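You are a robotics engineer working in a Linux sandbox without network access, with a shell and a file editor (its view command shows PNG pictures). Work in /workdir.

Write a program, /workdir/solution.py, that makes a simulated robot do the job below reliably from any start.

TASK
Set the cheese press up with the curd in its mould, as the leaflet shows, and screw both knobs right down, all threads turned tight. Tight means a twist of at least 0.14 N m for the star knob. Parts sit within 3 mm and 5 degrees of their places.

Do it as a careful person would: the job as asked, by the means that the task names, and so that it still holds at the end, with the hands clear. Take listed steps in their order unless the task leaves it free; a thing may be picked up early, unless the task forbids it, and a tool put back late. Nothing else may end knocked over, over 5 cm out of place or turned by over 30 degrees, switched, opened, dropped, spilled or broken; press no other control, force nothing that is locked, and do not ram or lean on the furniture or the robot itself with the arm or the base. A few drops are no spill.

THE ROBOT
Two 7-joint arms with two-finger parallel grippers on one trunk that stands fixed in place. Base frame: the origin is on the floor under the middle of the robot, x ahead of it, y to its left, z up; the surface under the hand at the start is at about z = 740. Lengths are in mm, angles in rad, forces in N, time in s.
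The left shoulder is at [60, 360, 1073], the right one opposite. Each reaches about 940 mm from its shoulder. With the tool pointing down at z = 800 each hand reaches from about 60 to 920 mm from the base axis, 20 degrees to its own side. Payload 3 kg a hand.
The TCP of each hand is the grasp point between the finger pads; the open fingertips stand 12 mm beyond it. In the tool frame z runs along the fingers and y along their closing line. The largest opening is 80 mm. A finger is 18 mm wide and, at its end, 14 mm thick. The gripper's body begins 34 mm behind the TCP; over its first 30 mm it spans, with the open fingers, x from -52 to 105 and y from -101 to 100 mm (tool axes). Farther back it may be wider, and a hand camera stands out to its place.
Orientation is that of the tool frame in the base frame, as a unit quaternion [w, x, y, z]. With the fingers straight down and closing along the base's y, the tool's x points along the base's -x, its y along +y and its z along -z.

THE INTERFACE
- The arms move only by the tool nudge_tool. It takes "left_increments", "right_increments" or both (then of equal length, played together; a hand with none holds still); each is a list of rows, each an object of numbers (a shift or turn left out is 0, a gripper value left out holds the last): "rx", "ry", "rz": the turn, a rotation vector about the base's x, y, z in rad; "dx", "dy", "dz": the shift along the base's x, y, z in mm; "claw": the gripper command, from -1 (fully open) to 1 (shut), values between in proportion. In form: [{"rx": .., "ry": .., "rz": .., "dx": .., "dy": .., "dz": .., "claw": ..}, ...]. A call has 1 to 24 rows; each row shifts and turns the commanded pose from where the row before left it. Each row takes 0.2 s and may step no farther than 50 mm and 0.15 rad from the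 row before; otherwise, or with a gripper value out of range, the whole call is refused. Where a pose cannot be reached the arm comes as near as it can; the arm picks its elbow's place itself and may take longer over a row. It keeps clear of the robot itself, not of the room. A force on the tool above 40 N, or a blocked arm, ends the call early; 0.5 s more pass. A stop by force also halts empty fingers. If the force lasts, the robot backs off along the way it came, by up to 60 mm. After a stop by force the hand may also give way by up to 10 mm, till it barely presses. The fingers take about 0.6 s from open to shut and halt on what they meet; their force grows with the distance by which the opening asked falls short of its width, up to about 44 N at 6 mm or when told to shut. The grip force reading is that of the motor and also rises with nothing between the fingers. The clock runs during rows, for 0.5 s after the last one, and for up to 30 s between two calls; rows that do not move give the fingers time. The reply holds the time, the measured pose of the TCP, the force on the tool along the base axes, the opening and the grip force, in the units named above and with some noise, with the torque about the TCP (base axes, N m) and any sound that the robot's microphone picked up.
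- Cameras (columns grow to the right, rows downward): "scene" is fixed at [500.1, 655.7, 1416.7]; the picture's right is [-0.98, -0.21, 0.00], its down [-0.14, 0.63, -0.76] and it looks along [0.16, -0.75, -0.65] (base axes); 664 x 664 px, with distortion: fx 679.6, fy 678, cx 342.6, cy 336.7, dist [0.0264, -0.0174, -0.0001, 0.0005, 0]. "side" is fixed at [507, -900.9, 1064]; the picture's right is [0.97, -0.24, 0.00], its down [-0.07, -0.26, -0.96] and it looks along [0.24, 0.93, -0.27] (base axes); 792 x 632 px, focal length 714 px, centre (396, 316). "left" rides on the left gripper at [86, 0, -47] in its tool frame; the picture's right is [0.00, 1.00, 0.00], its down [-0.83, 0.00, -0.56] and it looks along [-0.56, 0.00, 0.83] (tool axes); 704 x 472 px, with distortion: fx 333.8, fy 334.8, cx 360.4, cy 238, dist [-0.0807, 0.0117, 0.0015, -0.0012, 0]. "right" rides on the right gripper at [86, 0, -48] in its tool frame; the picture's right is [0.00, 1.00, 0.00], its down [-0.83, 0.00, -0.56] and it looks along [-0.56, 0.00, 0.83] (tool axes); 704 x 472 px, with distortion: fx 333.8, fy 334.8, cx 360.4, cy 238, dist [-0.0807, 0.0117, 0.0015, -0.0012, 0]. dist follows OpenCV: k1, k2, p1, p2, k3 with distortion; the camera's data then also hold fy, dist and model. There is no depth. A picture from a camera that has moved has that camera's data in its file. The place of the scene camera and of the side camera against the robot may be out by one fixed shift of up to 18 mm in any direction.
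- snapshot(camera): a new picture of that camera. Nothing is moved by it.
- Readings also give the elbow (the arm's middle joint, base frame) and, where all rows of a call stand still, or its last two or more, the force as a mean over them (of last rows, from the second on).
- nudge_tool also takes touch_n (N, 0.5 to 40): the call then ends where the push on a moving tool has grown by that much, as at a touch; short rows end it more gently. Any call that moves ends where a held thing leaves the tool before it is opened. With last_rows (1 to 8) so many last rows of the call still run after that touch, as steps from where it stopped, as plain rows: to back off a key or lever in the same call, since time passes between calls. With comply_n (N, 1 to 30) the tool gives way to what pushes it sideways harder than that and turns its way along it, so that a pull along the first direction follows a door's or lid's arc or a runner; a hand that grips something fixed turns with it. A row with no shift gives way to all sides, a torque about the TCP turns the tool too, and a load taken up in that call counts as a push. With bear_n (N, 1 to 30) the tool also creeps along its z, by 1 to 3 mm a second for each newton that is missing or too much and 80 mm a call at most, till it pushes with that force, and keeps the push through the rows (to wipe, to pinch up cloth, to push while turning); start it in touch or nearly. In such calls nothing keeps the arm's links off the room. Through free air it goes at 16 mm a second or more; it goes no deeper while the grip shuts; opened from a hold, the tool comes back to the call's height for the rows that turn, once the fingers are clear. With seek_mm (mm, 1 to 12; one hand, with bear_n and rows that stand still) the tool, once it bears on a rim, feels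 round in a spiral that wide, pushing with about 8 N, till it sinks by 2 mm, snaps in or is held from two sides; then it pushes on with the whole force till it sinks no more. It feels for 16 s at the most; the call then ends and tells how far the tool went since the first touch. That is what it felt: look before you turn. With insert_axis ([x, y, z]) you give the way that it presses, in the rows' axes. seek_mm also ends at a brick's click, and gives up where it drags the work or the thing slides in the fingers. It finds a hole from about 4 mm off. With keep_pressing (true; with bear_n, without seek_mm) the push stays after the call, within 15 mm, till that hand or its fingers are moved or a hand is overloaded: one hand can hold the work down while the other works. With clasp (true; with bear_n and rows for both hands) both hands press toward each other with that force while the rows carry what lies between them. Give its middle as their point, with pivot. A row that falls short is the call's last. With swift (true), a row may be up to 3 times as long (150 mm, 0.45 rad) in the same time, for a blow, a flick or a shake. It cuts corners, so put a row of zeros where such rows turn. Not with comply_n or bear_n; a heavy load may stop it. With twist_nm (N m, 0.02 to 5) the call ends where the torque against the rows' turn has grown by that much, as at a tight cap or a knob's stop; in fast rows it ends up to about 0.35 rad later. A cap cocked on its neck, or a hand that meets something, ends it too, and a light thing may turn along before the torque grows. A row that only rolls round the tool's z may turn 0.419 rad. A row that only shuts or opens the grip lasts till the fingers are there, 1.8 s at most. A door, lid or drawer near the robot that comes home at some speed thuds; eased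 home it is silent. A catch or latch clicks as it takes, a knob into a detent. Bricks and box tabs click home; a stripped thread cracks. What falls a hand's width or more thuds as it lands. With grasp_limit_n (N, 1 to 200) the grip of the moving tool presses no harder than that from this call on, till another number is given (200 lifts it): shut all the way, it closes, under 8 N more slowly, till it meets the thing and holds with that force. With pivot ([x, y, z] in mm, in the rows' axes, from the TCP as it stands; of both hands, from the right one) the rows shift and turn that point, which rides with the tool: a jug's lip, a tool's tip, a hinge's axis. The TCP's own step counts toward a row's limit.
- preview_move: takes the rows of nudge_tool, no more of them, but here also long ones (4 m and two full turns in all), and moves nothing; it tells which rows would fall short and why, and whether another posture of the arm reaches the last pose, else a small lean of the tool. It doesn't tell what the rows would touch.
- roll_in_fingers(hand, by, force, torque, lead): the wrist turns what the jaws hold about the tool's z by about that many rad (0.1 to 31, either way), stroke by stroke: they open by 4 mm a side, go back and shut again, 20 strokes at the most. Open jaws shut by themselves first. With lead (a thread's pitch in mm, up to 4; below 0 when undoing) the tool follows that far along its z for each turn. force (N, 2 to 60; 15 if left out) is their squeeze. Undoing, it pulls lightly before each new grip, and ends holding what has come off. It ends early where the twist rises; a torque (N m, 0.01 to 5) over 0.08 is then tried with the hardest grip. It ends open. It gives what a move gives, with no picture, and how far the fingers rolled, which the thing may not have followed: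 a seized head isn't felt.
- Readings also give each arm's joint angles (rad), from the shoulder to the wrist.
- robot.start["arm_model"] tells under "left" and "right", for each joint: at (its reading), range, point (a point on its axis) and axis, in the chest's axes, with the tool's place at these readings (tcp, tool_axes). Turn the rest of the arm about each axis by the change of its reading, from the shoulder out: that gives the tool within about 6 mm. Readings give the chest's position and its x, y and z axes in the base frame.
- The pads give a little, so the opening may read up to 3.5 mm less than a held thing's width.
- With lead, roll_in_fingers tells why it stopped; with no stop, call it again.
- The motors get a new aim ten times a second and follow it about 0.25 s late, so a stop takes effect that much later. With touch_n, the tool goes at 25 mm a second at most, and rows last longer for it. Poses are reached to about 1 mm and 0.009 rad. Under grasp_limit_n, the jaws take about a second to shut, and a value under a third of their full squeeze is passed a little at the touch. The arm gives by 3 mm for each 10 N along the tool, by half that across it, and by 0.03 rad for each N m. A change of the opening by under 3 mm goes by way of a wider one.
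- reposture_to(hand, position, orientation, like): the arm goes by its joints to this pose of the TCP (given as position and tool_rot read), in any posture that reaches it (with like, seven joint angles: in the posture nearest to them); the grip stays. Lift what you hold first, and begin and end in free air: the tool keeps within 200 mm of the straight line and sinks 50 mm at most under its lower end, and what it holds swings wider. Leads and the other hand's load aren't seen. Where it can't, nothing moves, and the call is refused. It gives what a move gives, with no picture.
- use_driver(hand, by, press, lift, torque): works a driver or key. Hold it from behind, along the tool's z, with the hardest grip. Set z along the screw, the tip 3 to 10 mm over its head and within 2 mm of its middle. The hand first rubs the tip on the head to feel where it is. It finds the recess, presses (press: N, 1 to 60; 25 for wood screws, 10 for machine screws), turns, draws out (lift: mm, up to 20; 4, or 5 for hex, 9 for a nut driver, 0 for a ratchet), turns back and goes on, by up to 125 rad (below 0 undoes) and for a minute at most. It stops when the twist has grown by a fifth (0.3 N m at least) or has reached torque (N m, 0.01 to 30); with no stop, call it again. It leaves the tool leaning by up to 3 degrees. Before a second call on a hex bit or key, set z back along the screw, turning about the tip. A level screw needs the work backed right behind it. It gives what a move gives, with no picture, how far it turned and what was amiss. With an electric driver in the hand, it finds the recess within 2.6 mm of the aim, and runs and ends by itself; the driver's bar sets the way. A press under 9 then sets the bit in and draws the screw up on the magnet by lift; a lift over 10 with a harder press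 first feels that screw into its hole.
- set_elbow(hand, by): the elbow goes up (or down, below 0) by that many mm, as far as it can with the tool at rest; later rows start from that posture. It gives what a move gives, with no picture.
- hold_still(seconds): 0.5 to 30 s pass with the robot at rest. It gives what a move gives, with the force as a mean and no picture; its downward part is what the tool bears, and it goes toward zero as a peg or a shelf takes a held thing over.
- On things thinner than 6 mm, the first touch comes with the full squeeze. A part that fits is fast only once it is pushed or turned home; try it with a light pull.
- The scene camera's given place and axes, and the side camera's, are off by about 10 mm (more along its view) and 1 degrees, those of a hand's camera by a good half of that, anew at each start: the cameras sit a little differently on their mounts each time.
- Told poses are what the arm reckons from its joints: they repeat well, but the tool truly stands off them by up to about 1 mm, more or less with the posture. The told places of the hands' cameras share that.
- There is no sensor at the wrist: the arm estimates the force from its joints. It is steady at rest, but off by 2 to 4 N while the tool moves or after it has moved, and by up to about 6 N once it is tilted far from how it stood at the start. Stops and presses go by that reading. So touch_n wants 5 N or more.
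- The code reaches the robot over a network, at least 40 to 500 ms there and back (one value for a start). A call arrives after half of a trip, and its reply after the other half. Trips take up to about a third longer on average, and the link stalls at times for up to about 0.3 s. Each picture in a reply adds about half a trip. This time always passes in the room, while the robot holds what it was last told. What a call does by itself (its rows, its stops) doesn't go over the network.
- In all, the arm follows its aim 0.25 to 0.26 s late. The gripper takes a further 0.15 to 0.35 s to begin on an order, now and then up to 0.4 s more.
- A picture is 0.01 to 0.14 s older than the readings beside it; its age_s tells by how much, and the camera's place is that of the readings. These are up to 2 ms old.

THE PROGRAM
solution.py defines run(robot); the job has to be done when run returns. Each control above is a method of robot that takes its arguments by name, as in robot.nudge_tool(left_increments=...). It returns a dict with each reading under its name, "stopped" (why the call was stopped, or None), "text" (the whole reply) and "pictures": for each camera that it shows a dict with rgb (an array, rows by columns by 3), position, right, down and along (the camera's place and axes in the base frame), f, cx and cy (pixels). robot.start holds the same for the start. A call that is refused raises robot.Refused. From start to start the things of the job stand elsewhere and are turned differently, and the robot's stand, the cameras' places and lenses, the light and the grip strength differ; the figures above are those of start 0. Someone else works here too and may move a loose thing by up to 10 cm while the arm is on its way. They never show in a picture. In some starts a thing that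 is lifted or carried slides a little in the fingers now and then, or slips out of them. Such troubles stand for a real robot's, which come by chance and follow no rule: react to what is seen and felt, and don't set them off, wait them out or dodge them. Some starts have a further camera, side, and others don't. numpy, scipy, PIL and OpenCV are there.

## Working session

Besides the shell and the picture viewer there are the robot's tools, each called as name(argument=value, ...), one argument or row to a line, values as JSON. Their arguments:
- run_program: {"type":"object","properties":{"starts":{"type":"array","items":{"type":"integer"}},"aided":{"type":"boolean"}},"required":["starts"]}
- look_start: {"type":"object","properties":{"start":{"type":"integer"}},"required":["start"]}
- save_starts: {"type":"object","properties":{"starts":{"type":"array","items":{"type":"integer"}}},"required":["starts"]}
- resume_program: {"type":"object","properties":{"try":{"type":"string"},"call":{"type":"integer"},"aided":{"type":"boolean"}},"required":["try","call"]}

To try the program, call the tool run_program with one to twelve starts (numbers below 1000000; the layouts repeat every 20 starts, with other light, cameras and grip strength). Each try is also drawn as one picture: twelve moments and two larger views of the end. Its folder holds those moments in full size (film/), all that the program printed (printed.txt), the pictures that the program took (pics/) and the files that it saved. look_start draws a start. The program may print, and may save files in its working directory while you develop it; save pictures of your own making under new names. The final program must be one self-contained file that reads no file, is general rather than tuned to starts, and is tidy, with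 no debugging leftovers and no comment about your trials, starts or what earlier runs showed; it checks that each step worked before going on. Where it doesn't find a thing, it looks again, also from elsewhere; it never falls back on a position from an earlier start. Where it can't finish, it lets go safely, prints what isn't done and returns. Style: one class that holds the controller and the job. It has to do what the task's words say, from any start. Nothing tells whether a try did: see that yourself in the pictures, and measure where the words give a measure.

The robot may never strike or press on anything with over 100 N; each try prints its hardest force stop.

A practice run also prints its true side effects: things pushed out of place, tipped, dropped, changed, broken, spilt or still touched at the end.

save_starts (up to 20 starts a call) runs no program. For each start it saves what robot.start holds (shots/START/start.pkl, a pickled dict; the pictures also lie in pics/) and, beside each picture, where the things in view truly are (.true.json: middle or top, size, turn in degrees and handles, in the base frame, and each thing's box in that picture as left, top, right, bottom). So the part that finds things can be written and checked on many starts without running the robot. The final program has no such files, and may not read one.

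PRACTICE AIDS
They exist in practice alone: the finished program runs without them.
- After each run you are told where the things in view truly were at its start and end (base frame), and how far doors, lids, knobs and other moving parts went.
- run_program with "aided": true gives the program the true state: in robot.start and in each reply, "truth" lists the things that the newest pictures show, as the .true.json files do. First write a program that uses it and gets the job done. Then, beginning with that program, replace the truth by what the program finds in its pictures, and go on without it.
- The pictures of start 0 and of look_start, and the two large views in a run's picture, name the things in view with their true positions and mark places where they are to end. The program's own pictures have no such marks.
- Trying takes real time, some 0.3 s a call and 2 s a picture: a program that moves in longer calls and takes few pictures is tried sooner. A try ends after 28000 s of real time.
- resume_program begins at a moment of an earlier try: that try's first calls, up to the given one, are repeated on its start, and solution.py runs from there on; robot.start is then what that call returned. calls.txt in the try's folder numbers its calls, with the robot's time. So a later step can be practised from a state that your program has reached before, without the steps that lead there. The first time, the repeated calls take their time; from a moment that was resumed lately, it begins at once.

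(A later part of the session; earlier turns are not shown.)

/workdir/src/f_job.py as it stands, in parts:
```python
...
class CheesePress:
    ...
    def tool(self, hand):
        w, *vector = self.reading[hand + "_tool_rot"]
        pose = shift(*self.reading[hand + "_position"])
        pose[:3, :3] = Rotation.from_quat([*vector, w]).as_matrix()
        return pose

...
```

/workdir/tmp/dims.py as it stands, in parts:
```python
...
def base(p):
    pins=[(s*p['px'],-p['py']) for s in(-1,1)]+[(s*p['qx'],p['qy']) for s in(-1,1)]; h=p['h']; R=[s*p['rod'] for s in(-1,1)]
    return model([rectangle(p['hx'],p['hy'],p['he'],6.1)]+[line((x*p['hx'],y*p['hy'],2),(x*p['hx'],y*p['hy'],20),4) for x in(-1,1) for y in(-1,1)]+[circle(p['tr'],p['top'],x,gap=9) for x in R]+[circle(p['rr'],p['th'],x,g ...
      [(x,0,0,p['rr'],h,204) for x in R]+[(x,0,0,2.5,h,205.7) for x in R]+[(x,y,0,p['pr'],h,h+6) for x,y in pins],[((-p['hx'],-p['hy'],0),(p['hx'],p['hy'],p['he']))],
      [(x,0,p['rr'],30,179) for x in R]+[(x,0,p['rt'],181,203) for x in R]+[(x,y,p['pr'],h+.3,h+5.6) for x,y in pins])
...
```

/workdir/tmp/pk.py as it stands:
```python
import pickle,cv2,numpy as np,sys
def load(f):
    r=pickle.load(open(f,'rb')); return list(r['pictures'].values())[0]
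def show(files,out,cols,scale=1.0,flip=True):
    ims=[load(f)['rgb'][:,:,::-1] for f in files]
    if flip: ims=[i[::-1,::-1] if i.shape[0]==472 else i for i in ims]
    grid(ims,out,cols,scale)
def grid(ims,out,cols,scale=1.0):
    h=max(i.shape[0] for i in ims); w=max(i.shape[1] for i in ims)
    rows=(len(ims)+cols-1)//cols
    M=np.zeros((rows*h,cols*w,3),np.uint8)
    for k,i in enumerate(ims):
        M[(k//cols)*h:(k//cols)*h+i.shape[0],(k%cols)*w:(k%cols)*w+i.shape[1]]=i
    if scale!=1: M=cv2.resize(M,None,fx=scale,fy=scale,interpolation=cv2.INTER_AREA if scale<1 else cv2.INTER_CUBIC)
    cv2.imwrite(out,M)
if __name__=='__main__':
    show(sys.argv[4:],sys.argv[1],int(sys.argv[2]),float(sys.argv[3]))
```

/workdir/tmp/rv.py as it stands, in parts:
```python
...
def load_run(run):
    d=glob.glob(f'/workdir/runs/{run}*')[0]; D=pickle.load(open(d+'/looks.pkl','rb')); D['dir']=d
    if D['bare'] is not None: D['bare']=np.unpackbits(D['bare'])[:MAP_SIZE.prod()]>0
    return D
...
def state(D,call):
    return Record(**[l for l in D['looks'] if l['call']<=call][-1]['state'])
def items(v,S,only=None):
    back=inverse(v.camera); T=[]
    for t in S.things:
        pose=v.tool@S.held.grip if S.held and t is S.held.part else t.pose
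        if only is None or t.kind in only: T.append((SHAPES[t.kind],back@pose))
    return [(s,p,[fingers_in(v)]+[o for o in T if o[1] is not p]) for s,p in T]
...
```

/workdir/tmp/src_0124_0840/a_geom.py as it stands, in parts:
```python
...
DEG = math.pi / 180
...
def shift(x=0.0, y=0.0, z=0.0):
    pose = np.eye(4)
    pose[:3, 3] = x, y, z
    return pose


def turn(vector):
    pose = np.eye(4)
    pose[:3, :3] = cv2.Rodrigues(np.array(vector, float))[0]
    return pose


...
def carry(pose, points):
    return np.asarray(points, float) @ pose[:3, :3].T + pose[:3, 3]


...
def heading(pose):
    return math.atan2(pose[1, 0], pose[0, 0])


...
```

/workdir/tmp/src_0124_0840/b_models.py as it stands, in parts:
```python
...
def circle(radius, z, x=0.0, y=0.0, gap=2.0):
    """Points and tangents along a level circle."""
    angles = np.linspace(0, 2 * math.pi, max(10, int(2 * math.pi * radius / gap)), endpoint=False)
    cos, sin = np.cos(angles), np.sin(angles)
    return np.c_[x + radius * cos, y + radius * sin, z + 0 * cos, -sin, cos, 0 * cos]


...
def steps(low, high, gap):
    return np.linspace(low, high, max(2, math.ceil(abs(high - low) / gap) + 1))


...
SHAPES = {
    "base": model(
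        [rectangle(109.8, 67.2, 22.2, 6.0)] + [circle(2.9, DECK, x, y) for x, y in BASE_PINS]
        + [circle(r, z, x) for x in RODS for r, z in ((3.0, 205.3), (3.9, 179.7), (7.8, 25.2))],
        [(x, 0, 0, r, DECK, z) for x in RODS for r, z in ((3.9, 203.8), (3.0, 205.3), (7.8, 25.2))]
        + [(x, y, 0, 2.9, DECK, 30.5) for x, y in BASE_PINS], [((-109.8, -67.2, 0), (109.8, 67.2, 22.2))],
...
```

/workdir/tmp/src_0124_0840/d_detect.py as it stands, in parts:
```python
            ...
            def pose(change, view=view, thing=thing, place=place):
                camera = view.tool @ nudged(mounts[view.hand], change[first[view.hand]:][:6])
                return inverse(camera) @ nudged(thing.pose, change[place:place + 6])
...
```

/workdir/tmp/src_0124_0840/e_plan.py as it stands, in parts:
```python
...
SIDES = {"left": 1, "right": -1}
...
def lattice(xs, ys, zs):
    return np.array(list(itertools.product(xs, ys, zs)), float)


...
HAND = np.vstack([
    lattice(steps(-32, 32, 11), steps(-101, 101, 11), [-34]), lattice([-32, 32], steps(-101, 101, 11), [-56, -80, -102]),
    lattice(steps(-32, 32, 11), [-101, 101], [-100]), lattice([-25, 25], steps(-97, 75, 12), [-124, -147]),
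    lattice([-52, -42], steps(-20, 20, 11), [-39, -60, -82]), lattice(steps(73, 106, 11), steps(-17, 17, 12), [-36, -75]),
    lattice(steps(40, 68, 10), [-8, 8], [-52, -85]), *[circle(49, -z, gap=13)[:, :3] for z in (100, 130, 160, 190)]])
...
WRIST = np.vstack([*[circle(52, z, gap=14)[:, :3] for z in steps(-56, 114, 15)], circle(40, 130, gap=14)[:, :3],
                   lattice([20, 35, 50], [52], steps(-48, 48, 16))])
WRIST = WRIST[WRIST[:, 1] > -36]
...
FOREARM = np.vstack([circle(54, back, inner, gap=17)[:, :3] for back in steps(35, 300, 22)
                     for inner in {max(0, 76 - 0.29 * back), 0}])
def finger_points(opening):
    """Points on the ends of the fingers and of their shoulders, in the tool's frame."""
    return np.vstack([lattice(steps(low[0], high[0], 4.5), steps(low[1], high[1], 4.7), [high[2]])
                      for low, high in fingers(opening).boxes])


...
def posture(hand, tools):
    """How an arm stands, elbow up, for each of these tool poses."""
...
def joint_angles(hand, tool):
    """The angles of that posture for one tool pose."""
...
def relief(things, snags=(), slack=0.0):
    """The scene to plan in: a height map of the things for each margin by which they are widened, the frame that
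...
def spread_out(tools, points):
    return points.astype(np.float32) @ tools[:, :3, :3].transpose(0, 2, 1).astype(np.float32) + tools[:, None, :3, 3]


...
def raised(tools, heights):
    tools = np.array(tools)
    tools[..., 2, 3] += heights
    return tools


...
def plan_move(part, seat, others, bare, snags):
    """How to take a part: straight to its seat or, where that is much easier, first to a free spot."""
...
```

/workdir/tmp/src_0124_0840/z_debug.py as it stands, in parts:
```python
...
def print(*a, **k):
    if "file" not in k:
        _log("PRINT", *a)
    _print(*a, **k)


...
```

View /workdir/runs/026_start137/film/08_746s.png

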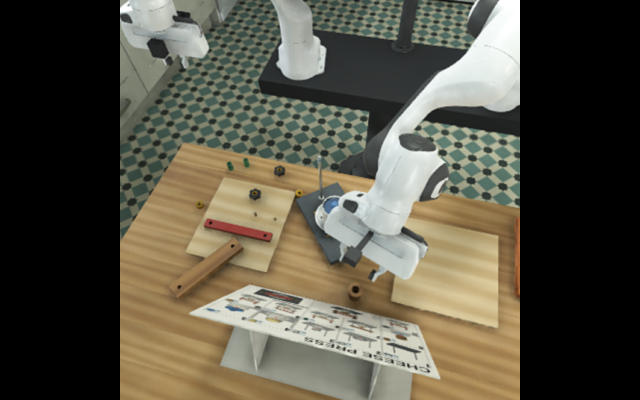

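```bash
cd /workdir && cat src/z_debug.py | sed -n 1,140p; sed -n 310,325p runs/026_start137/calls.txt | cut -c1-400
```

```text
# ---------------------------------------------------------------- practice only
import pickle, time, traceback, copy, base64, zlib
np.set_printoptions(suppress=True, precision=2, linewidth=220)
_LOG = open("log.txt", "w")
_D = Record(calls=0, job=None, looks=[], t0=time.process_time())


def _log(*a):
    print(f"[{_D.calls}]", *a, file=_LOG, flush=True)


def _fmt(pose):
    return f"{pose[:3, 3].round(1)} h{heading(pose) / DEG:.1f} t{angle_between(pose[:3, 2], Z) / DEG:.1f}"


def _dif(a, b):
    d = difference(a, b)
    return f"{d[:3].round(2)}{(d[3:] / DEG).round(1)}"


class _Spy:
    def __init__(self, robot):
        self.robot, self.start, self.Refused = robot, robot.start, robot.Refused

    def __getattr__(self, name):
        def call(**k):
            try:
                r = getattr(self.robot, name)(**k)
            except self.Refused as e:
                _log("  ! REFUSED", name, e)
                raise
            _D.calls += 1
            if name == "reposture_to":
                h = k["hand"]
                _log("  reposture", h, np.array(_D.job.reading[h + "_joint angles"]), "->", np.array(r[h + "_joint angles"]), "want", np.array(k["like"]), f"dt {r['time'] - _D.job.reading['time']:.1f}", np.subtract(r[h + "_position"], k["position"]))
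            if "twist_nm" in k:
                h = "left" if "left_increments" in k else "right"
                _log("      stroke", len(k[h + "_increments"]), r[h + "_position"], "F", r[h + "_contact_force"], "T", r[h + "_ft_torque"], "w", r[h + "_grip_width"])
            extra = [l for l in r.get("text", "").split("\n") if not l.startswith(("left", "right", "chest", "time"))]
            if name not in ("snapshot",) and (r.get("stopped") or any("heard" in l for l in extra)):
                h = "left" if "left_increments" in k or k.get("hand") == "left" else "right"
                _log("  !", name, r.get("stopped"), [l for l in extra if "heard" in l], r[h + "_position"], "F", r[h + "_contact_force"], "w", r[h + "_grip_width"])
            return r
        return call


def _wrapf(name, say):
    f = globals()[name]

    def g(*a, **k):
        r = f(*a, **k)
        _log("   ", name, say(r, *a, **k))
        return r
    globals()[name] = g


def _wrapm(name, before=None, after=None):
    f = getattr(CheesePress, name)

    def g(self, *a, **k):
        if before:
            before(self, *a, **k)
        r = f(self, *a, **k)
        if after:
            after(self, r, *a, **k)
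        return r
    setattr(CheesePress, name, g)


def _state(self):
    return copy.deepcopy({k: v for k, v in vars(self).items() if k not in ("robot", "reading", "bare", "lookouts")})


def _looked(self, view, hand):
    _D.looks.append(dict(call=_D.calls, view={k: v for k, v in vars(view).items() if k != "image"}, state=_state(self)))


def _arrived(self, r, hand, *poses, **k):
    e = difference(poses[-1], self.tool(hand))
    if (np.linalg.norm(e[:3]) > 2 or np.linalg.norm(e[3:]) > 0.02) and not self.reading["stopped"]:
        a = posture(hand, poses[-1][None])
        _log("  short", hand, _dif(poses[-1], self.tool(hand)), "goal", poses[-1][:3, 3], "stretch", a.stretch, "roll", a.roll, "q", self.reading[hand + "_joint angles"])


def _surveyed(self, r):
    for t in self.things:
        _log("   ", t.kind, _fmt(t.pose), f"{t.share:.2f} {t.colour:.2f}")
    for h, m in self.mounts.items():
        _log("   ", h, _dif(CAMERA_MOUNT, m))
    cv2.imwrite("bare.png", self.bare.reshape(MAP_SIZE).astype(np.uint8) * 255)


_settle = settle
_wrapf("fit_held", lambda r, view, kind, grip: f"{kind} {r[1]:.2f} {_dif(grip, r[0])}")
_wrapf("fit_standing", lambda r, views, kind, pose, *a, **k: f"{kind} n{len(views)} {r[1]:.2f} {_dif(pose, r[0])}")
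_wrapf("fit_rod_tops", lambda r, views, base, rods: f"{r[1]:.2f} {_dif(base, r[0])}")
_wrapf("plan_move", lambda r, part, *a, **k: f"{part.kind} {r.hand} cost {r.cost:.1f} lean {math.asin(np.clip((inverse(part.pose) @ r.tool)[2, 0], -1, 1)) / DEG:.0f} open {r.opening} spot {None if r.spot is None else _fmt(r.spot)}")
_wrapf("detect", lambda r, kind, *a, **k: f"{kind} " + "; ".join(f"{_fmt(t.pose)} {t.share:.2f} {t.colour:.2f}" for t in r)) if False else None
_wrapf("settle", lambda t, kind, pose, views, *a: f"{t.kind} n{len(views)} {_fmt(t.pose)} {t.share:.2f} {t.colour:.2f}")
_wrapf("sure", lambda r, t: f"{t.kind} {_fmt(t.pose)} {t.share:.2f} {t.colour:.2f} {r}")
_wrapm("look", after=_looked)
_wrapm("move", after=_arrived)
_wrapm("feel", after=_arrived)
_wrapm("survey", after=_surveyed)
_wrapm("shut", after=lambda self, r, hand, force: _log("    shut w", self.width(hand), "g", self.reading[hand + "_grip_force"]))
_wrapm("stroke", after=lambda self, r, hand, knob, angle, manner: _log("    stroked", np.round(r, 2), "grip", manner.grip, "after open", self.reading[hand + "_position"], self.width(hand), self.reading[hand + "_contact_force"], "knob", _fmt(knob.pose)))
_wrapm("let_go", before=lambda self, gap: _log("    let go", _fmt(inverse(self.base.pose) @ self.tool(self.held.hand) @ self.held.grip), "F", self.reading[self.held.hand + "_contact_force"]))
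_wrapm("next_leg", before=lambda self: (_log(f"== {(STEPS + [('end', 0)])[len(self.fitted)]} held={bool(self.held)} t={self.reading['time']} cpu={time.process_time() - _D.t0:.0f}"), _D.looks.append(dict(call=_D.calls, state=_state(self)))))
for _n in ("insert", "put_aside", "drag", "tow", "screw_down", "check_seated", "gather"):
    _wrapm(_n, before=lambda self, *a, _n=_n: _log("  " + _n))
_wrapm("search", before=lambda self, kind, *a: _log("  search", kind))
_wrapf("plan_tow", lambda r, *a: r and f"{r.hand} {r.x} cost {r.cost:.1f} {_dif(a[0][0].pose, r.path[-1] @ a[0][0].pose)}")
_wrapf("plan_righting", lambda r, part, *a: f"{part.kind} {_fmt(part.pose)} cost {r.cost:.1f} " + (f"{r.hand} lean {math.asin(r.tool[2, 0]) / DEG:.0f} spot {_fmt(r.spot)} stance {_fmt(r.stance)}" if r.cost < 1e9 else ""))
_wrapf("detect_anyhow", lambda r, kind, views, *a: f"{kind} n{len(views)} " + "; ".join(f"{_fmt(t.pose)} {t.share:.2f} {t.colour:.2f}" for t in r))
_wrapf("confirm", lambda t, *a: f"{t.kind} {_fmt(t.pose)} {t.share:.2f} {t.colour:.2f}")
_wrapf("plan_toppling", lambda r, *a: f"cost {r.cost:.0f} " + (f"{r.hand} {r.path[-1][:2, 3]}" if r.cost < 1e9 else ""))
_wrapf("plan_drag", lambda r, *a: r and f"{r.hand} {r.path[-1][:2, 3]}")
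_wrapf("plan_clearing", lambda r, *a: r and f"{r.part.kind} {r.hand} {_fmt(r.spot)}")
_print = print


def print(*a, **k):
    if "file" not in k:
        _log("PRINT", *a)
    _print(*a, **k)


def run(robot):
    job = _D.job = CheesePress(_Spy(robot))
    try:
        _main(job) if "_main" in globals() else job.run()
    except BaseException:
        print(traceback.format_exc()[-1500:])
    finally:
        _log("end t", job.reading["time"], "cpu", time.process_time() - _D.t0)
        pickle.dump(dict(looks=_D.looks, bare=None if job.bare is None else np.packbits(job.bare)), open("looks.pkl", "wb"))
310 590.3 s nudge_tool
311 591.3 s nudge_tool
312 596.9 s nudge_tool
313 602.0 s nudge_tool
314 603.4 s reposture_to
315 605.1 s nudge_tool
316 608.7 s nudge_tool
317 611.2 s nudge_tool
318 612.0 s nudge_tool
319 612.9 s nudge_tool
320 616.5 s nudge_tool
321 638.1 s nudge_tool
322 639.0 s nudge_tool
323 639.9 s nudge_tool
324 643.3 s nudge_tool
325 665.1 s nudge_tool
```

```bash
cd /workdir; sed -n 136,150p src/b_models.py
```

```text
                  + [circle(r, z, gap=1.3) for r, z in ((7.55, 18.8), (4.25, 18), (8.7, 0))],
                  [(0, 0, 5.2, 15, 7.2, 18.4), (0, 0, 4.25, 8.7, 0, 18)]
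                  + [(x, y, 0, 5, 7.2, 17.2) for x, y in six_around(12.9)],
                  walls=[(0, 0, 8.7, 0, 7)], height=18.8, radius=18.0),
    "square board": board_model(124.8, 124.8),
    "peg board": board_model(114.9, 129.8, [(-80, -30), (-25, -30)]),
    "leaflet": model([line((0, -218, 0), (0, 218, 0), 8.0)] + [line((0, y, 0), (200, y, 0), 8.0) for y in (-218, 218)],
                     boxes=[((0, -218, -3), (320, 218, 0))], height=0.0, radius=220.0),
}


def pad_marks(opening):
    """The edges of the dark finger pads, in the tool's frame."""
    marks = [((8.75, 9.2, -4.5), (8.75, 9.2, 7.5)), ((7.75, 8.26, -5.66), (-7.75, 8.26, -5.66)),
             ((-8.75, 1, -5.66), (-8.75, 7.5, -5.66)), ((6.34, 1, 11.24), (6.34, 8.5, 11.24)),
```

```bash
cd /workdir && export OMP_NUM_THREADS=1 && cat > tmp/c137.py <<'E'
from rv import *
D=load_run('026_start137')
S=state(D,307)
for t in S.things: print(t.kind, t.pose[:3,3].round(0), round(heading(t.pose)/DEG))
part=[t for t in S.things if t.kind=='pusher'][0]
others=[t for t in S.things if t is not part]
seat=shift(*S.base.pose[:2,3],S.base.pose[2,3]+83.1)@turn(heading(S.base.pose)*Z)
plan=plan_move(part,seat,others,D['bare'],[])
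print(plan.cost,plan.hand,plan.tool.round(2))
scene=relief(S.things)
def parts(tools,hand,opening):
    arm = posture(hand, tools)
    wrists, forearms = tools.copy(), tools.copy()
    wrists[:, :3] = np.stack([arm.ahead, tools[:, :3, 2], arm.inner, arm.wrist], 2)
    forearms[:, :3] = np.stack([arm.inner, np.cross(arm.forearm, arm.inner), -arm.forearm, arm.wrist], 2)
    return dict(f=spread_out(tools, finger_points(opening))[0],h=spread_out(tools, HAND)[0],w=spread_out(wrists, WRIST)[0],a=spread_out(forearms, FOREARM)[0])
from scipy.spatial import cKDTree
for h in (0,42,75,95,150):
    tool=raised(plan.tool,h); P=parts(tool[None],'left',55.6)
    out=[]
    for k,p in P.items():
        best=min(((cKDTree(carry(t.pose,SHAPES[t.kind].skin)).query(p)[0].min(),t.kind) for t in others))
        out.append(f'{k} {best[0]:.0f} {best[1]}')
    print(h,tool[:3,3].round(),out,np.round(joint_angles('left',tool),2))
print(carry(S.base.pose,[(80,0,205),(-80,0,205)]))
E
python3 tmp/c137.py
```

```text
base [692. -67. 741.] -139
square board [750. 245. 739.] 0
peg board [ 749. -315.  739.] -90
leaflet [918. -27. 743.] 0
tray [693. -67. 765.] -139
mould [693. -67. 768.] -159
curd [692. -68. 768.] -39
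follower [693. -66. 817.] -149
pusher [877.  32. 739.] 0
oak bar [ 904. -348.  746.] -33
spring [ 557. -380.  739.] 0
spring [ 581. -424.  739.] 0
red bar [ 785. -315.  747.] -90
collar [ 625. -193.  744.] 0
collar [ 730. -460.  741.] -170
knob [ 665. -310.  747.] 14
knob [ 560. -272.  739.] 11
14.415898198658812 left [[  0.76  -0.34   0.56 875.98]
 [ -0.28  -0.94  -0.2   31.93]
 [  0.59   0.    -0.81 770.1 ]
 [  0.     0.     0.     1.  ]]
0 [876.  32. 770.] ['f 23 leaflet', 'h 8 base', 'w 24 mould', 'a 93 base'] [ 0.38  1.42  0.    0.77 -0.06  0.32 -3.06]
42 [876.  32. 812.] ['f 45 leaflet', 'h 8 base', 'w 43 base', 'a 101 base'] [ 0.38  1.28  0.    0.92 -0.06  0.31 -3.06]
75 [876.  32. 845.] ['f 63 leaflet', 'h 9 base', 'w 43 base', 'a 119 base'] [ 0.38  1.19  0.    0.99 -0.06  0.33 -3.06]
95 [876.  32. 865.] ['f 73 leaflet', 'h 11 base', 'w 48 base', 'a 132 base'] [ 0.38  1.15  0.    1.02 -0.05  0.34 -3.06]
150 [876.  32. 920.] ['f 85 base', 'h 32 base', 'w 76 base', 'a 157 base'] [ 0.38  1.04  0.    1.07 -0.05  0.4  -3.07]
[[ 632.231 -119.805  945.763]
 [ 752.137  -13.869  945.763]]
```

```bash
cd /workdir && export OMP_NUM_THREADS=1 && cat >> tmp/c137.py <<'E'
rod=carry(S.base.pose,(-80,0,205.5))
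for z in (857.8,859.8,860.5,845,812,770):
    tool=plan.tool.copy(); tool[:3,3]=(876.5,32.9,z)
    print(z,carry(inverse(tool),rod).round(1))
E
python3 tmp/c137.py | tail -6; sed -n 150,163p src/b_models.py; grep -n "def fingers" -A14 src/*.py
```

```text
857.8 [ -29.1   86.6 -130.9]
859.8 [ -30.3   86.6 -129.3]
860.5 [ -30.7   86.6 -128.7]
845 [ -21.5   86.6 -141.2]
812 [  -2.    86.6 -167.8]
770 [  22.8   86.7 -201.7]
             ((-8.75, 1, -5.66), (-8.75, 7.5, -5.66)), ((6.34, 1, 11.24), (6.34, 8.5, 11.24)),
             ((-8.75, -0.13, -4.5), (-8.75, -0.13, 0))]
    return model([line(*[(x, side * (opening / 2 + y), z) for x, y, z in mark], gap=1.0)
                  for side in (-1, 1) for mark in marks])


def fingers(opening):
    """The two fingers as boxes in the tool's frame."""
    boxes = []
    for side, (half, inner, outer, back, front) in itertools.product((-1, 1), (
            (8.8, 0, 14, -5.7, 9.5), (6.8, 0, 14, 9.5, 12.2), (9.5, 8, 21, -14, -5.7), (10.5, 13, 27, -34, -14))):
        near, far = sorted((side * (opening / 2 + inner), side * (opening / 2 + outer)))
        boxes.append(((-half, near, back), (half, far, front)))
    return Record(tubes=np.zeros((0, 6)), boxes=np.array(boxes), wire=None)
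src/b_models.py:156:def fingers(opening):
src/b_models.py-157-    """The two fingers as boxes in the tool's frame."""
src/b_models.py-158-    boxes = []
src/b_models.py-159-    for side, (half, inner, outer, back, front) in itertools.product((-1, 1), (
src/b_models.py-160-            (8.8, 0, 14, -5.7, 9.5), (6.8, 0, 14, 9.5, 12.2), (9.5, 8, 21, -14, -5.7), (10.5, 13, 27, -34, -14))):
src/b_models.py-161-        near, far = sorted((side * (opening / 2 + inner), side * (opening / 2 + outer)))
src/b_models.py-162-        boxes.append(((-half, near, back), (half, far, front)))
src/b_models.py-163-    return Record(tubes=np.zeros((0, 6)), boxes=np.array(boxes), wire=None)
--
src/d_detect.py:74:def fingers_in(view):
src/d_detect.py-75-    """The fingers and their pose in the camera's frame."""
src/d_detect.py-76-    return fingers(view.opening), inverse(view.camera) @ view.tool
src/d_detect.py-77-
src/d_detect.py-78-
src/d_detect.py-79-def beside_fingers(view):
src/d_detect.py-80-    """A mask of the pixels that the fingers leave free."""
src/d_detect.py-81-    mask = np.ones(view.image.shape[:2], np.uint8)
src/d_detect.py-82-    shape, pose = fingers_in(view)
src/d_detect.py-83-    for low, high in shape.boxes:
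src/d_detect.py-84-        corners = project(view, carry(pose, list(itertools.product(*zip(low - 1.5, high + 1.5)))))
src/d_detect.py-85-        cv2.fillConvexPoly(mask, cv2.convexHull(corners.astype(np.int32)), 0)
src/d_detect.py-86-    return mask
src/d_detect.py-87-
src/d_detect.py-88-
```

```bash
cd /workdir && python3 -c "
import cv2,numpy as np
a=cv2.imread('start0/pics/000_scene.png'); b=cv2.imread('start0/pics/000_side.png'); c=cv2.imread('runs/026_start137/film/08_746s.png')
print(a.shape,b.shape,c.shape)
A=cv2.resize(a[:330,:],None,fx=1.6,fy=1.6,interpolation=cv2.INTER_CUBIC); C=cv2.resize(c[100:320,290:500],None,fx=2.4,fy=2.4,interpolation=cv2.INTER_CUBIC)
B=cv2.resize(b[:400,200:600],(528,528))
top=A; bot=np.hstack([C,B]); bot=np.pad(bot,((0,0),(0,top.shape[1]-bot.shape[1]),(0,0)))
cv2.imwrite('tmp/m1.png',np.vstack([top,bot]))"
```

```text
(664, 664, 3) (632, 792, 3) (400, 640, 3)
```

View /workdir/tmp/m1.png

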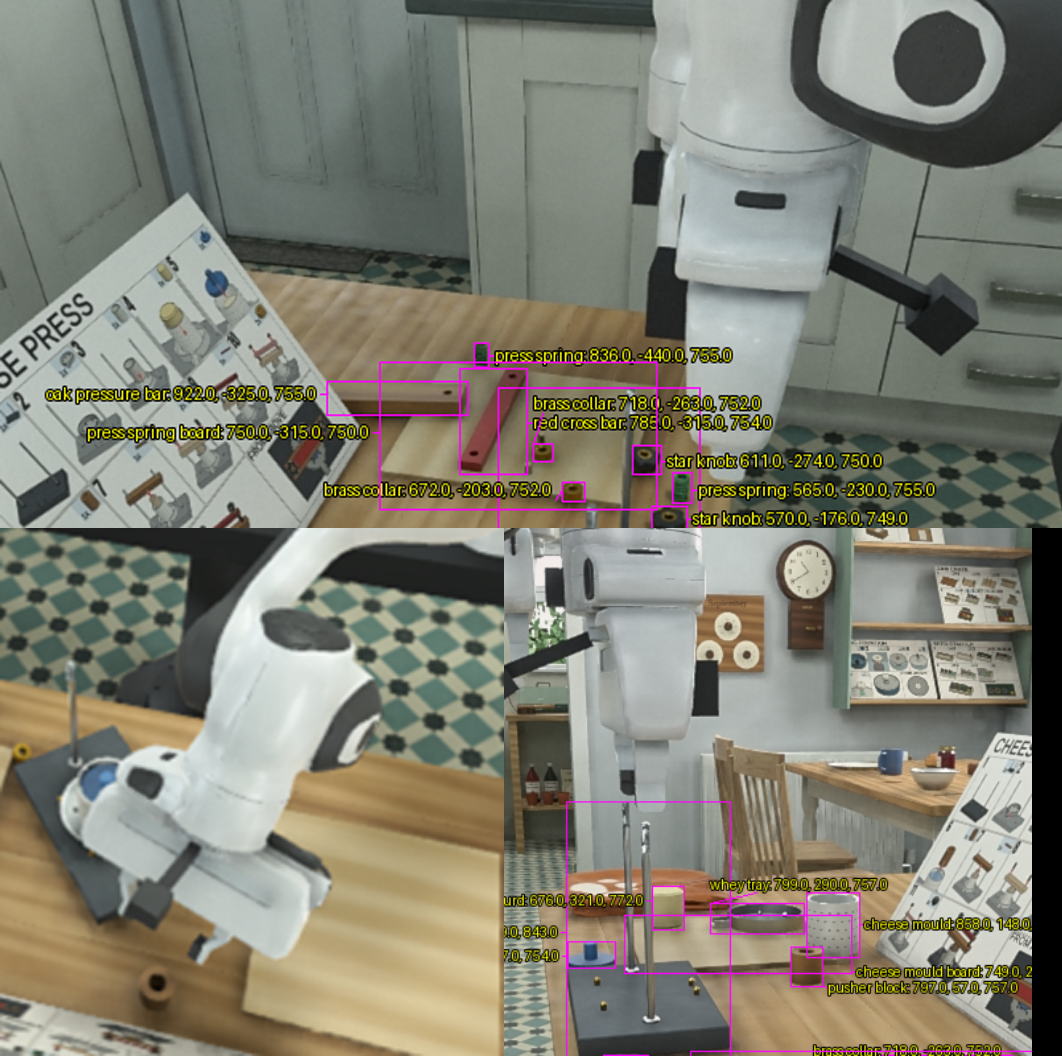

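```bash
cd /workdir && export OMP_NUM_THREADS=1 && ls shots | head -30 | tr '\n' ' '; cat > tmp/hands.py <<'E'
from dev import *
ims=[]
for s in range(20):
    try: st=pickle.load(open(f'/workdir/shots/{s}/start.pkl','rb'))
    except Exception as e: continue
    for cam in ('scene','side'):
        p=st['pictures'].get(cam)
        if p is None: continue
        print(s,cam,np.round(p['position']),np.round(p['along'],2))
E
python3 tmp/hands.py
```

```text
0 1 10 11 12 13 14 15 16 17 18 19 2 3 4 5 6 7 8 9 0 scene [ 500.  656. 1417.] [ 0.16 -0.75 -0.65]
0 side [ 507. -901. 1064.] [ 0.24  0.93 -0.27]
1 scene [1212. -520. 1395.] [-0.56  0.53 -0.64]
1 side [  53.  680. 1050.] [ 0.73 -0.65 -0.2 ]
2 scene [ 853. -627. 1647.] [-0.16  0.53 -0.83]
2 side [ 148. -802. 1093.] [ 0.61  0.75 -0.27]
3 scene [ 296.  761. 1845.] [ 0.36 -0.57 -0.74]
3 side [ 466. -999. 1200.] [ 0.22  0.89 -0.4 ]
4 scene [ 1098. -1037.  1826.] [-0.3   0.64 -0.71]
4 side [ -105. -1165.  1227.] [ 0.56  0.77 -0.3 ]
5 scene [ 374. -893. 1362.] [ 0.3   0.73 -0.61]
5 side [ 465.  684. 1250.] [ 0.27 -0.85 -0.46]
6 scene [1102. -489. 1691.] [-0.39  0.34 -0.85]
6 side [ 412.  715. 1242.] [ 0.31 -0.84 -0.45]
7 scene [ 252. -667. 1921.] [ 0.34  0.47 -0.81]
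7 side [   55. -1080.  1133.] [ 0.49  0.85 -0.22]
8 scene [1159. -396. 1582.] [-0.49  0.37 -0.79]
8 side [ 227.  745. 1069.] [ 0.49 -0.83 -0.28]
9 scene [1125. -552. 1608.] [-0.42  0.46 -0.78]
9 side [ 316. -879. 1200.] [ 0.42  0.81 -0.4 ]
10 scene [1257.  690. 1903.] [-0.43 -0.41 -0.8 ]
10 side [  30.  689. 1291.] [ 0.66 -0.62 -0.42]
11 scene [ 966. -606. 1712.] [-0.31  0.43 -0.85]
11 side [ 221. -920. 1130.] [ 0.5   0.8  -0.32]
12 scene [ 937. -932. 1828.] [-0.23  0.62 -0.75]
12 side [  95. -681. 1190.] [ 0.64  0.65 -0.4 ]
13 scene [1290. -377. 1425.] [-0.62  0.43 -0.66]
13 side [   59. -1028.  1131.] [ 0.5   0.83 -0.24]
14 scene [1279. -346. 1429.] [-0.59  0.49 -0.64]
14 side [ 180.  922. 1069.] [ 0.64 -0.74 -0.21]
15 scene [ 874. -620. 1572.] [-0.29  0.58 -0.76]
15 side [-135. -947. 1289.] [ 0.63  0.69 -0.34]
16 scene [ 962. -588. 1554.] [-0.3   0.55 -0.78]
16 side [ 239. -796. 1169.] [ 0.48  0.79 -0.39]
17 scene [ 472. -822. 1358.] [ 0.22  0.77 -0.59]
17 side [   40. -1535.  1314.] [ 0.37  0.89 -0.28]
18 scene [ 301.  914. 1535.] [ 0.33 -0.79 -0.52]
18 side [ -168. -1089.  1230.] [ 0.66  0.69 -0.29]
19 scene [ 482. -605. 1588.] [ 0.24  0.58 -0.78]
19 side [   73. -1026.  1355.] [ 0.49  0.77 -0.4 ]
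```

```bash
cd /workdir && export OMP_NUM_THREADS=1 && cat > tmp/hands.py <<'E'
from dev import *
ims=[]
for s,cam in ((1,'scene'),(13,'scene'),(14,'scene'),(10,'scene'),(8,'scene'),(6,'scene')):
    st=pickle.load(open(f'/workdir/shots/{s}/start.pkl','rb')); p=st['pictures'][cam]
    for hand in SIDES:
        w,*v=st[hand+'_tool_rot']; T=shift(*st[hand+'_position']); T[:3,:3]=Rotation.from_quat([*v,w]).as_matrix()
        def pr(P):
            d=carry(T,P)-p['position']; z=d@np.array(p['along'])
            return np.c_[p['cx']+p['f']*(d@np.array(p['right']))/z,p['cy']+p['f']*(d@np.array(p['down']))/z]
        c=pr(np.array([[0,0,-110.]]))[0]; H,W=p['rgb'].shape[:2]
        if not(20<c[0]<W-20 and 20<c[1]<H-20): continue
        r=np.abs(pr(HAND)-c).max()*1.25; k=210/r
        M=np.array([[k,0,210-k*c[0]],[0,k,210-k*c[1]]]); im=cv2.warpAffine(p['rgb'][:,:,::-1],M,(420,420),flags=cv2.INTER_CUBIC)
        for q in pr(lattice([-25, 25], steps(-97, 75, 12), [-124, -147])): cv2.circle(im,tuple(int(a) for a in M@[*q,1]),1,(0,0,255),-1)
        for q in pr(lattice([-32, 32], steps(-101, 101, 11), [-34,-102])): cv2.circle(im,tuple(int(a) for a in M@[*q,1]),1,(255,0,0),-1)
        cv2.putText(im,f'{s} {hand}',(5,20),0,0.6,(0,255,255),2); ims.append(im)
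grid(ims,'tmp/m1.png',3,1.0)
E
python3 tmp/hands.py
```

```text
(no output)
```

View /workdir/tmp/m1.png

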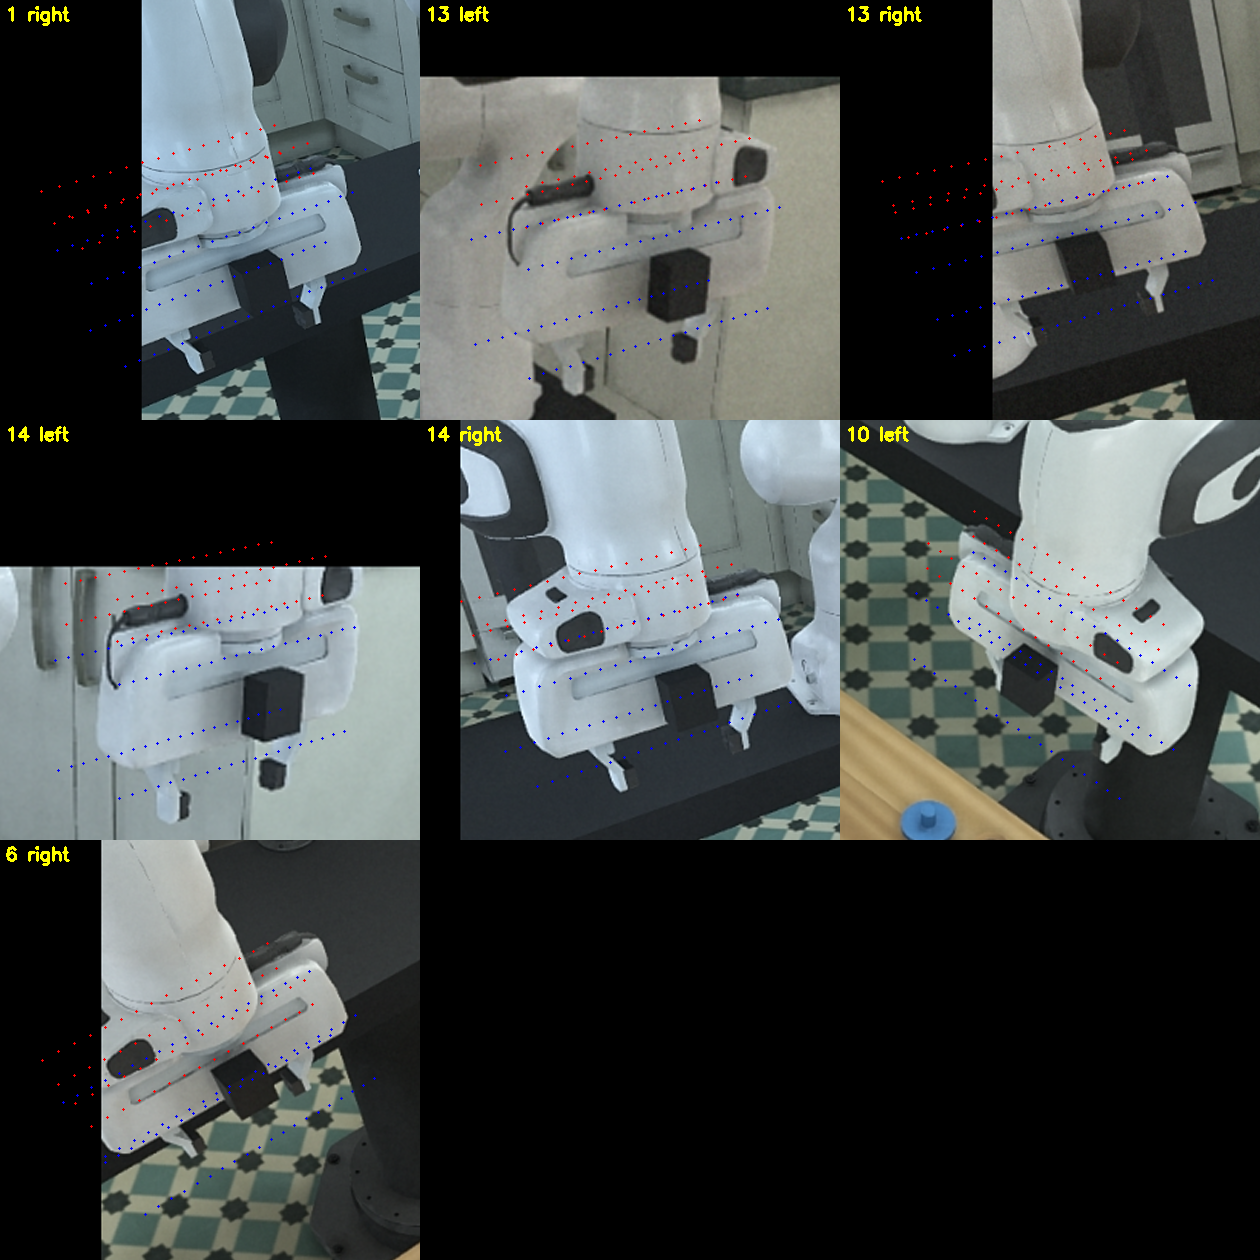

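```bash
cd /workdir && grep -nE "! nudge|short" runs/023_start209/log.txt | cut -c1-330 | head -30; cat tmp/sim.py | head -90
```

```text
48:[48]   short right [ 5.4  -3.04 11.59][ 0.1 -1.  -0.2] goal [ 880.9  -181.46  769.81] stretch [685.12] roll [-2.1] q [0.117, 1.211, 0.129, 1.066, -0.927, 0.375, -2.046]
49:[48] PRINT Setback: the right hand did not get through: it fell short
53:[49]   short right [ -5.9    2.6  -11.81][-0.3  1.   0.4] goal [ 886.3  -184.5   921.71] stretch [662.45] roll [-2.27] q [0.058, 0.929, 0.23, 1.264, -0.859, 0.496, -2.155]
58:[58]   short right [ 5.6  -2.71 12.2 ][ 0.7 -1.2 -0.5] goal [ 880.7  -181.39  768.1 ] stretch [685.34] roll [-2.1] q [0.12, 1.213, 0.119, 1.07, -0.92, 0.36, -2.033]
59:[58] PRINT Setback: the right hand did not get through: it fell short
65:[59]   short right [ -5.6    2.5  -13.44][-0.4  1.   0.4] goal [ 886.3  -184.1   922.44] stretch [661.78] roll [-2.26] q [0.061, 0.929, 0.222, 1.265, -0.853, 0.482, -2.149]
from plan1 import *
class Sim(CheesePress):
    def __init__(s,O,bare):
        super().__init__(Record(start={},Refused=KeyError)); s.things=list(O); s.bare=bare; s.base=[t for t in O if t.kind=='base'][0]; s.out=[]; s.stuck=False
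    def take(s,part,plan):
        g=inverse(part.pose)@plan.tool
        s.out.append(f"{part.kind[:3]}:{plan.hand[0].upper()}{plan.cost:.0f}"+(f"@{plan.spot[0,3]:.0f},{plan.spot[1,3]:.0f}" if plan.spot is not None else ''))
        if plan.spot is not None: part.pose=plan.spot; return
        k,x=STEPS[len(s.fitted)]; part.pose=s.seat(k,x); s.fitted.append(part)
    def screw_down(s,knob,x): s.tightened.append(knob)
    def drag(s,bar,plan):
        s.out.append(f"DRAG{plan.path[-1][:2,3].round()}"); bar.pose=resting(bar.kind,RESTS[bar.kind][0],plan.path[-1]@bar.pose,s.things,(0,0))
    def tow(s,plan):
        s.shift_press(plan.path[-1]@s.base.pose); s.out.append(f"TOW>{s.base.pose[:2,3].round()}{heading(s.base.pose)/DEG:.0f}")
    def forget(s,part):
        s.out.append('STUCK-'+part.kind); s.stuck=True; s.legs[s.progress()]=999
    def clear_away(s): pass
def sim(O,bare):
    import io
    s=Sim(O,bare)
    with contextlib.redirect_stdout(io.StringIO()): s.run()
    return len(s.tightened)==2,' '.join(o for o in s.out if '@' in o or ':' not in o or int(o.split(':')[1][1:])>9)
if __name__=='__main__':
  for s in [int(a) for a in sys.argv[1:]]:
    t0=time.time(); ok,o=sim(*world(s)); print(s,'OK' if ok else 'BAD','%.0fs'%(time.time()-t0),o,flush=True)
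```

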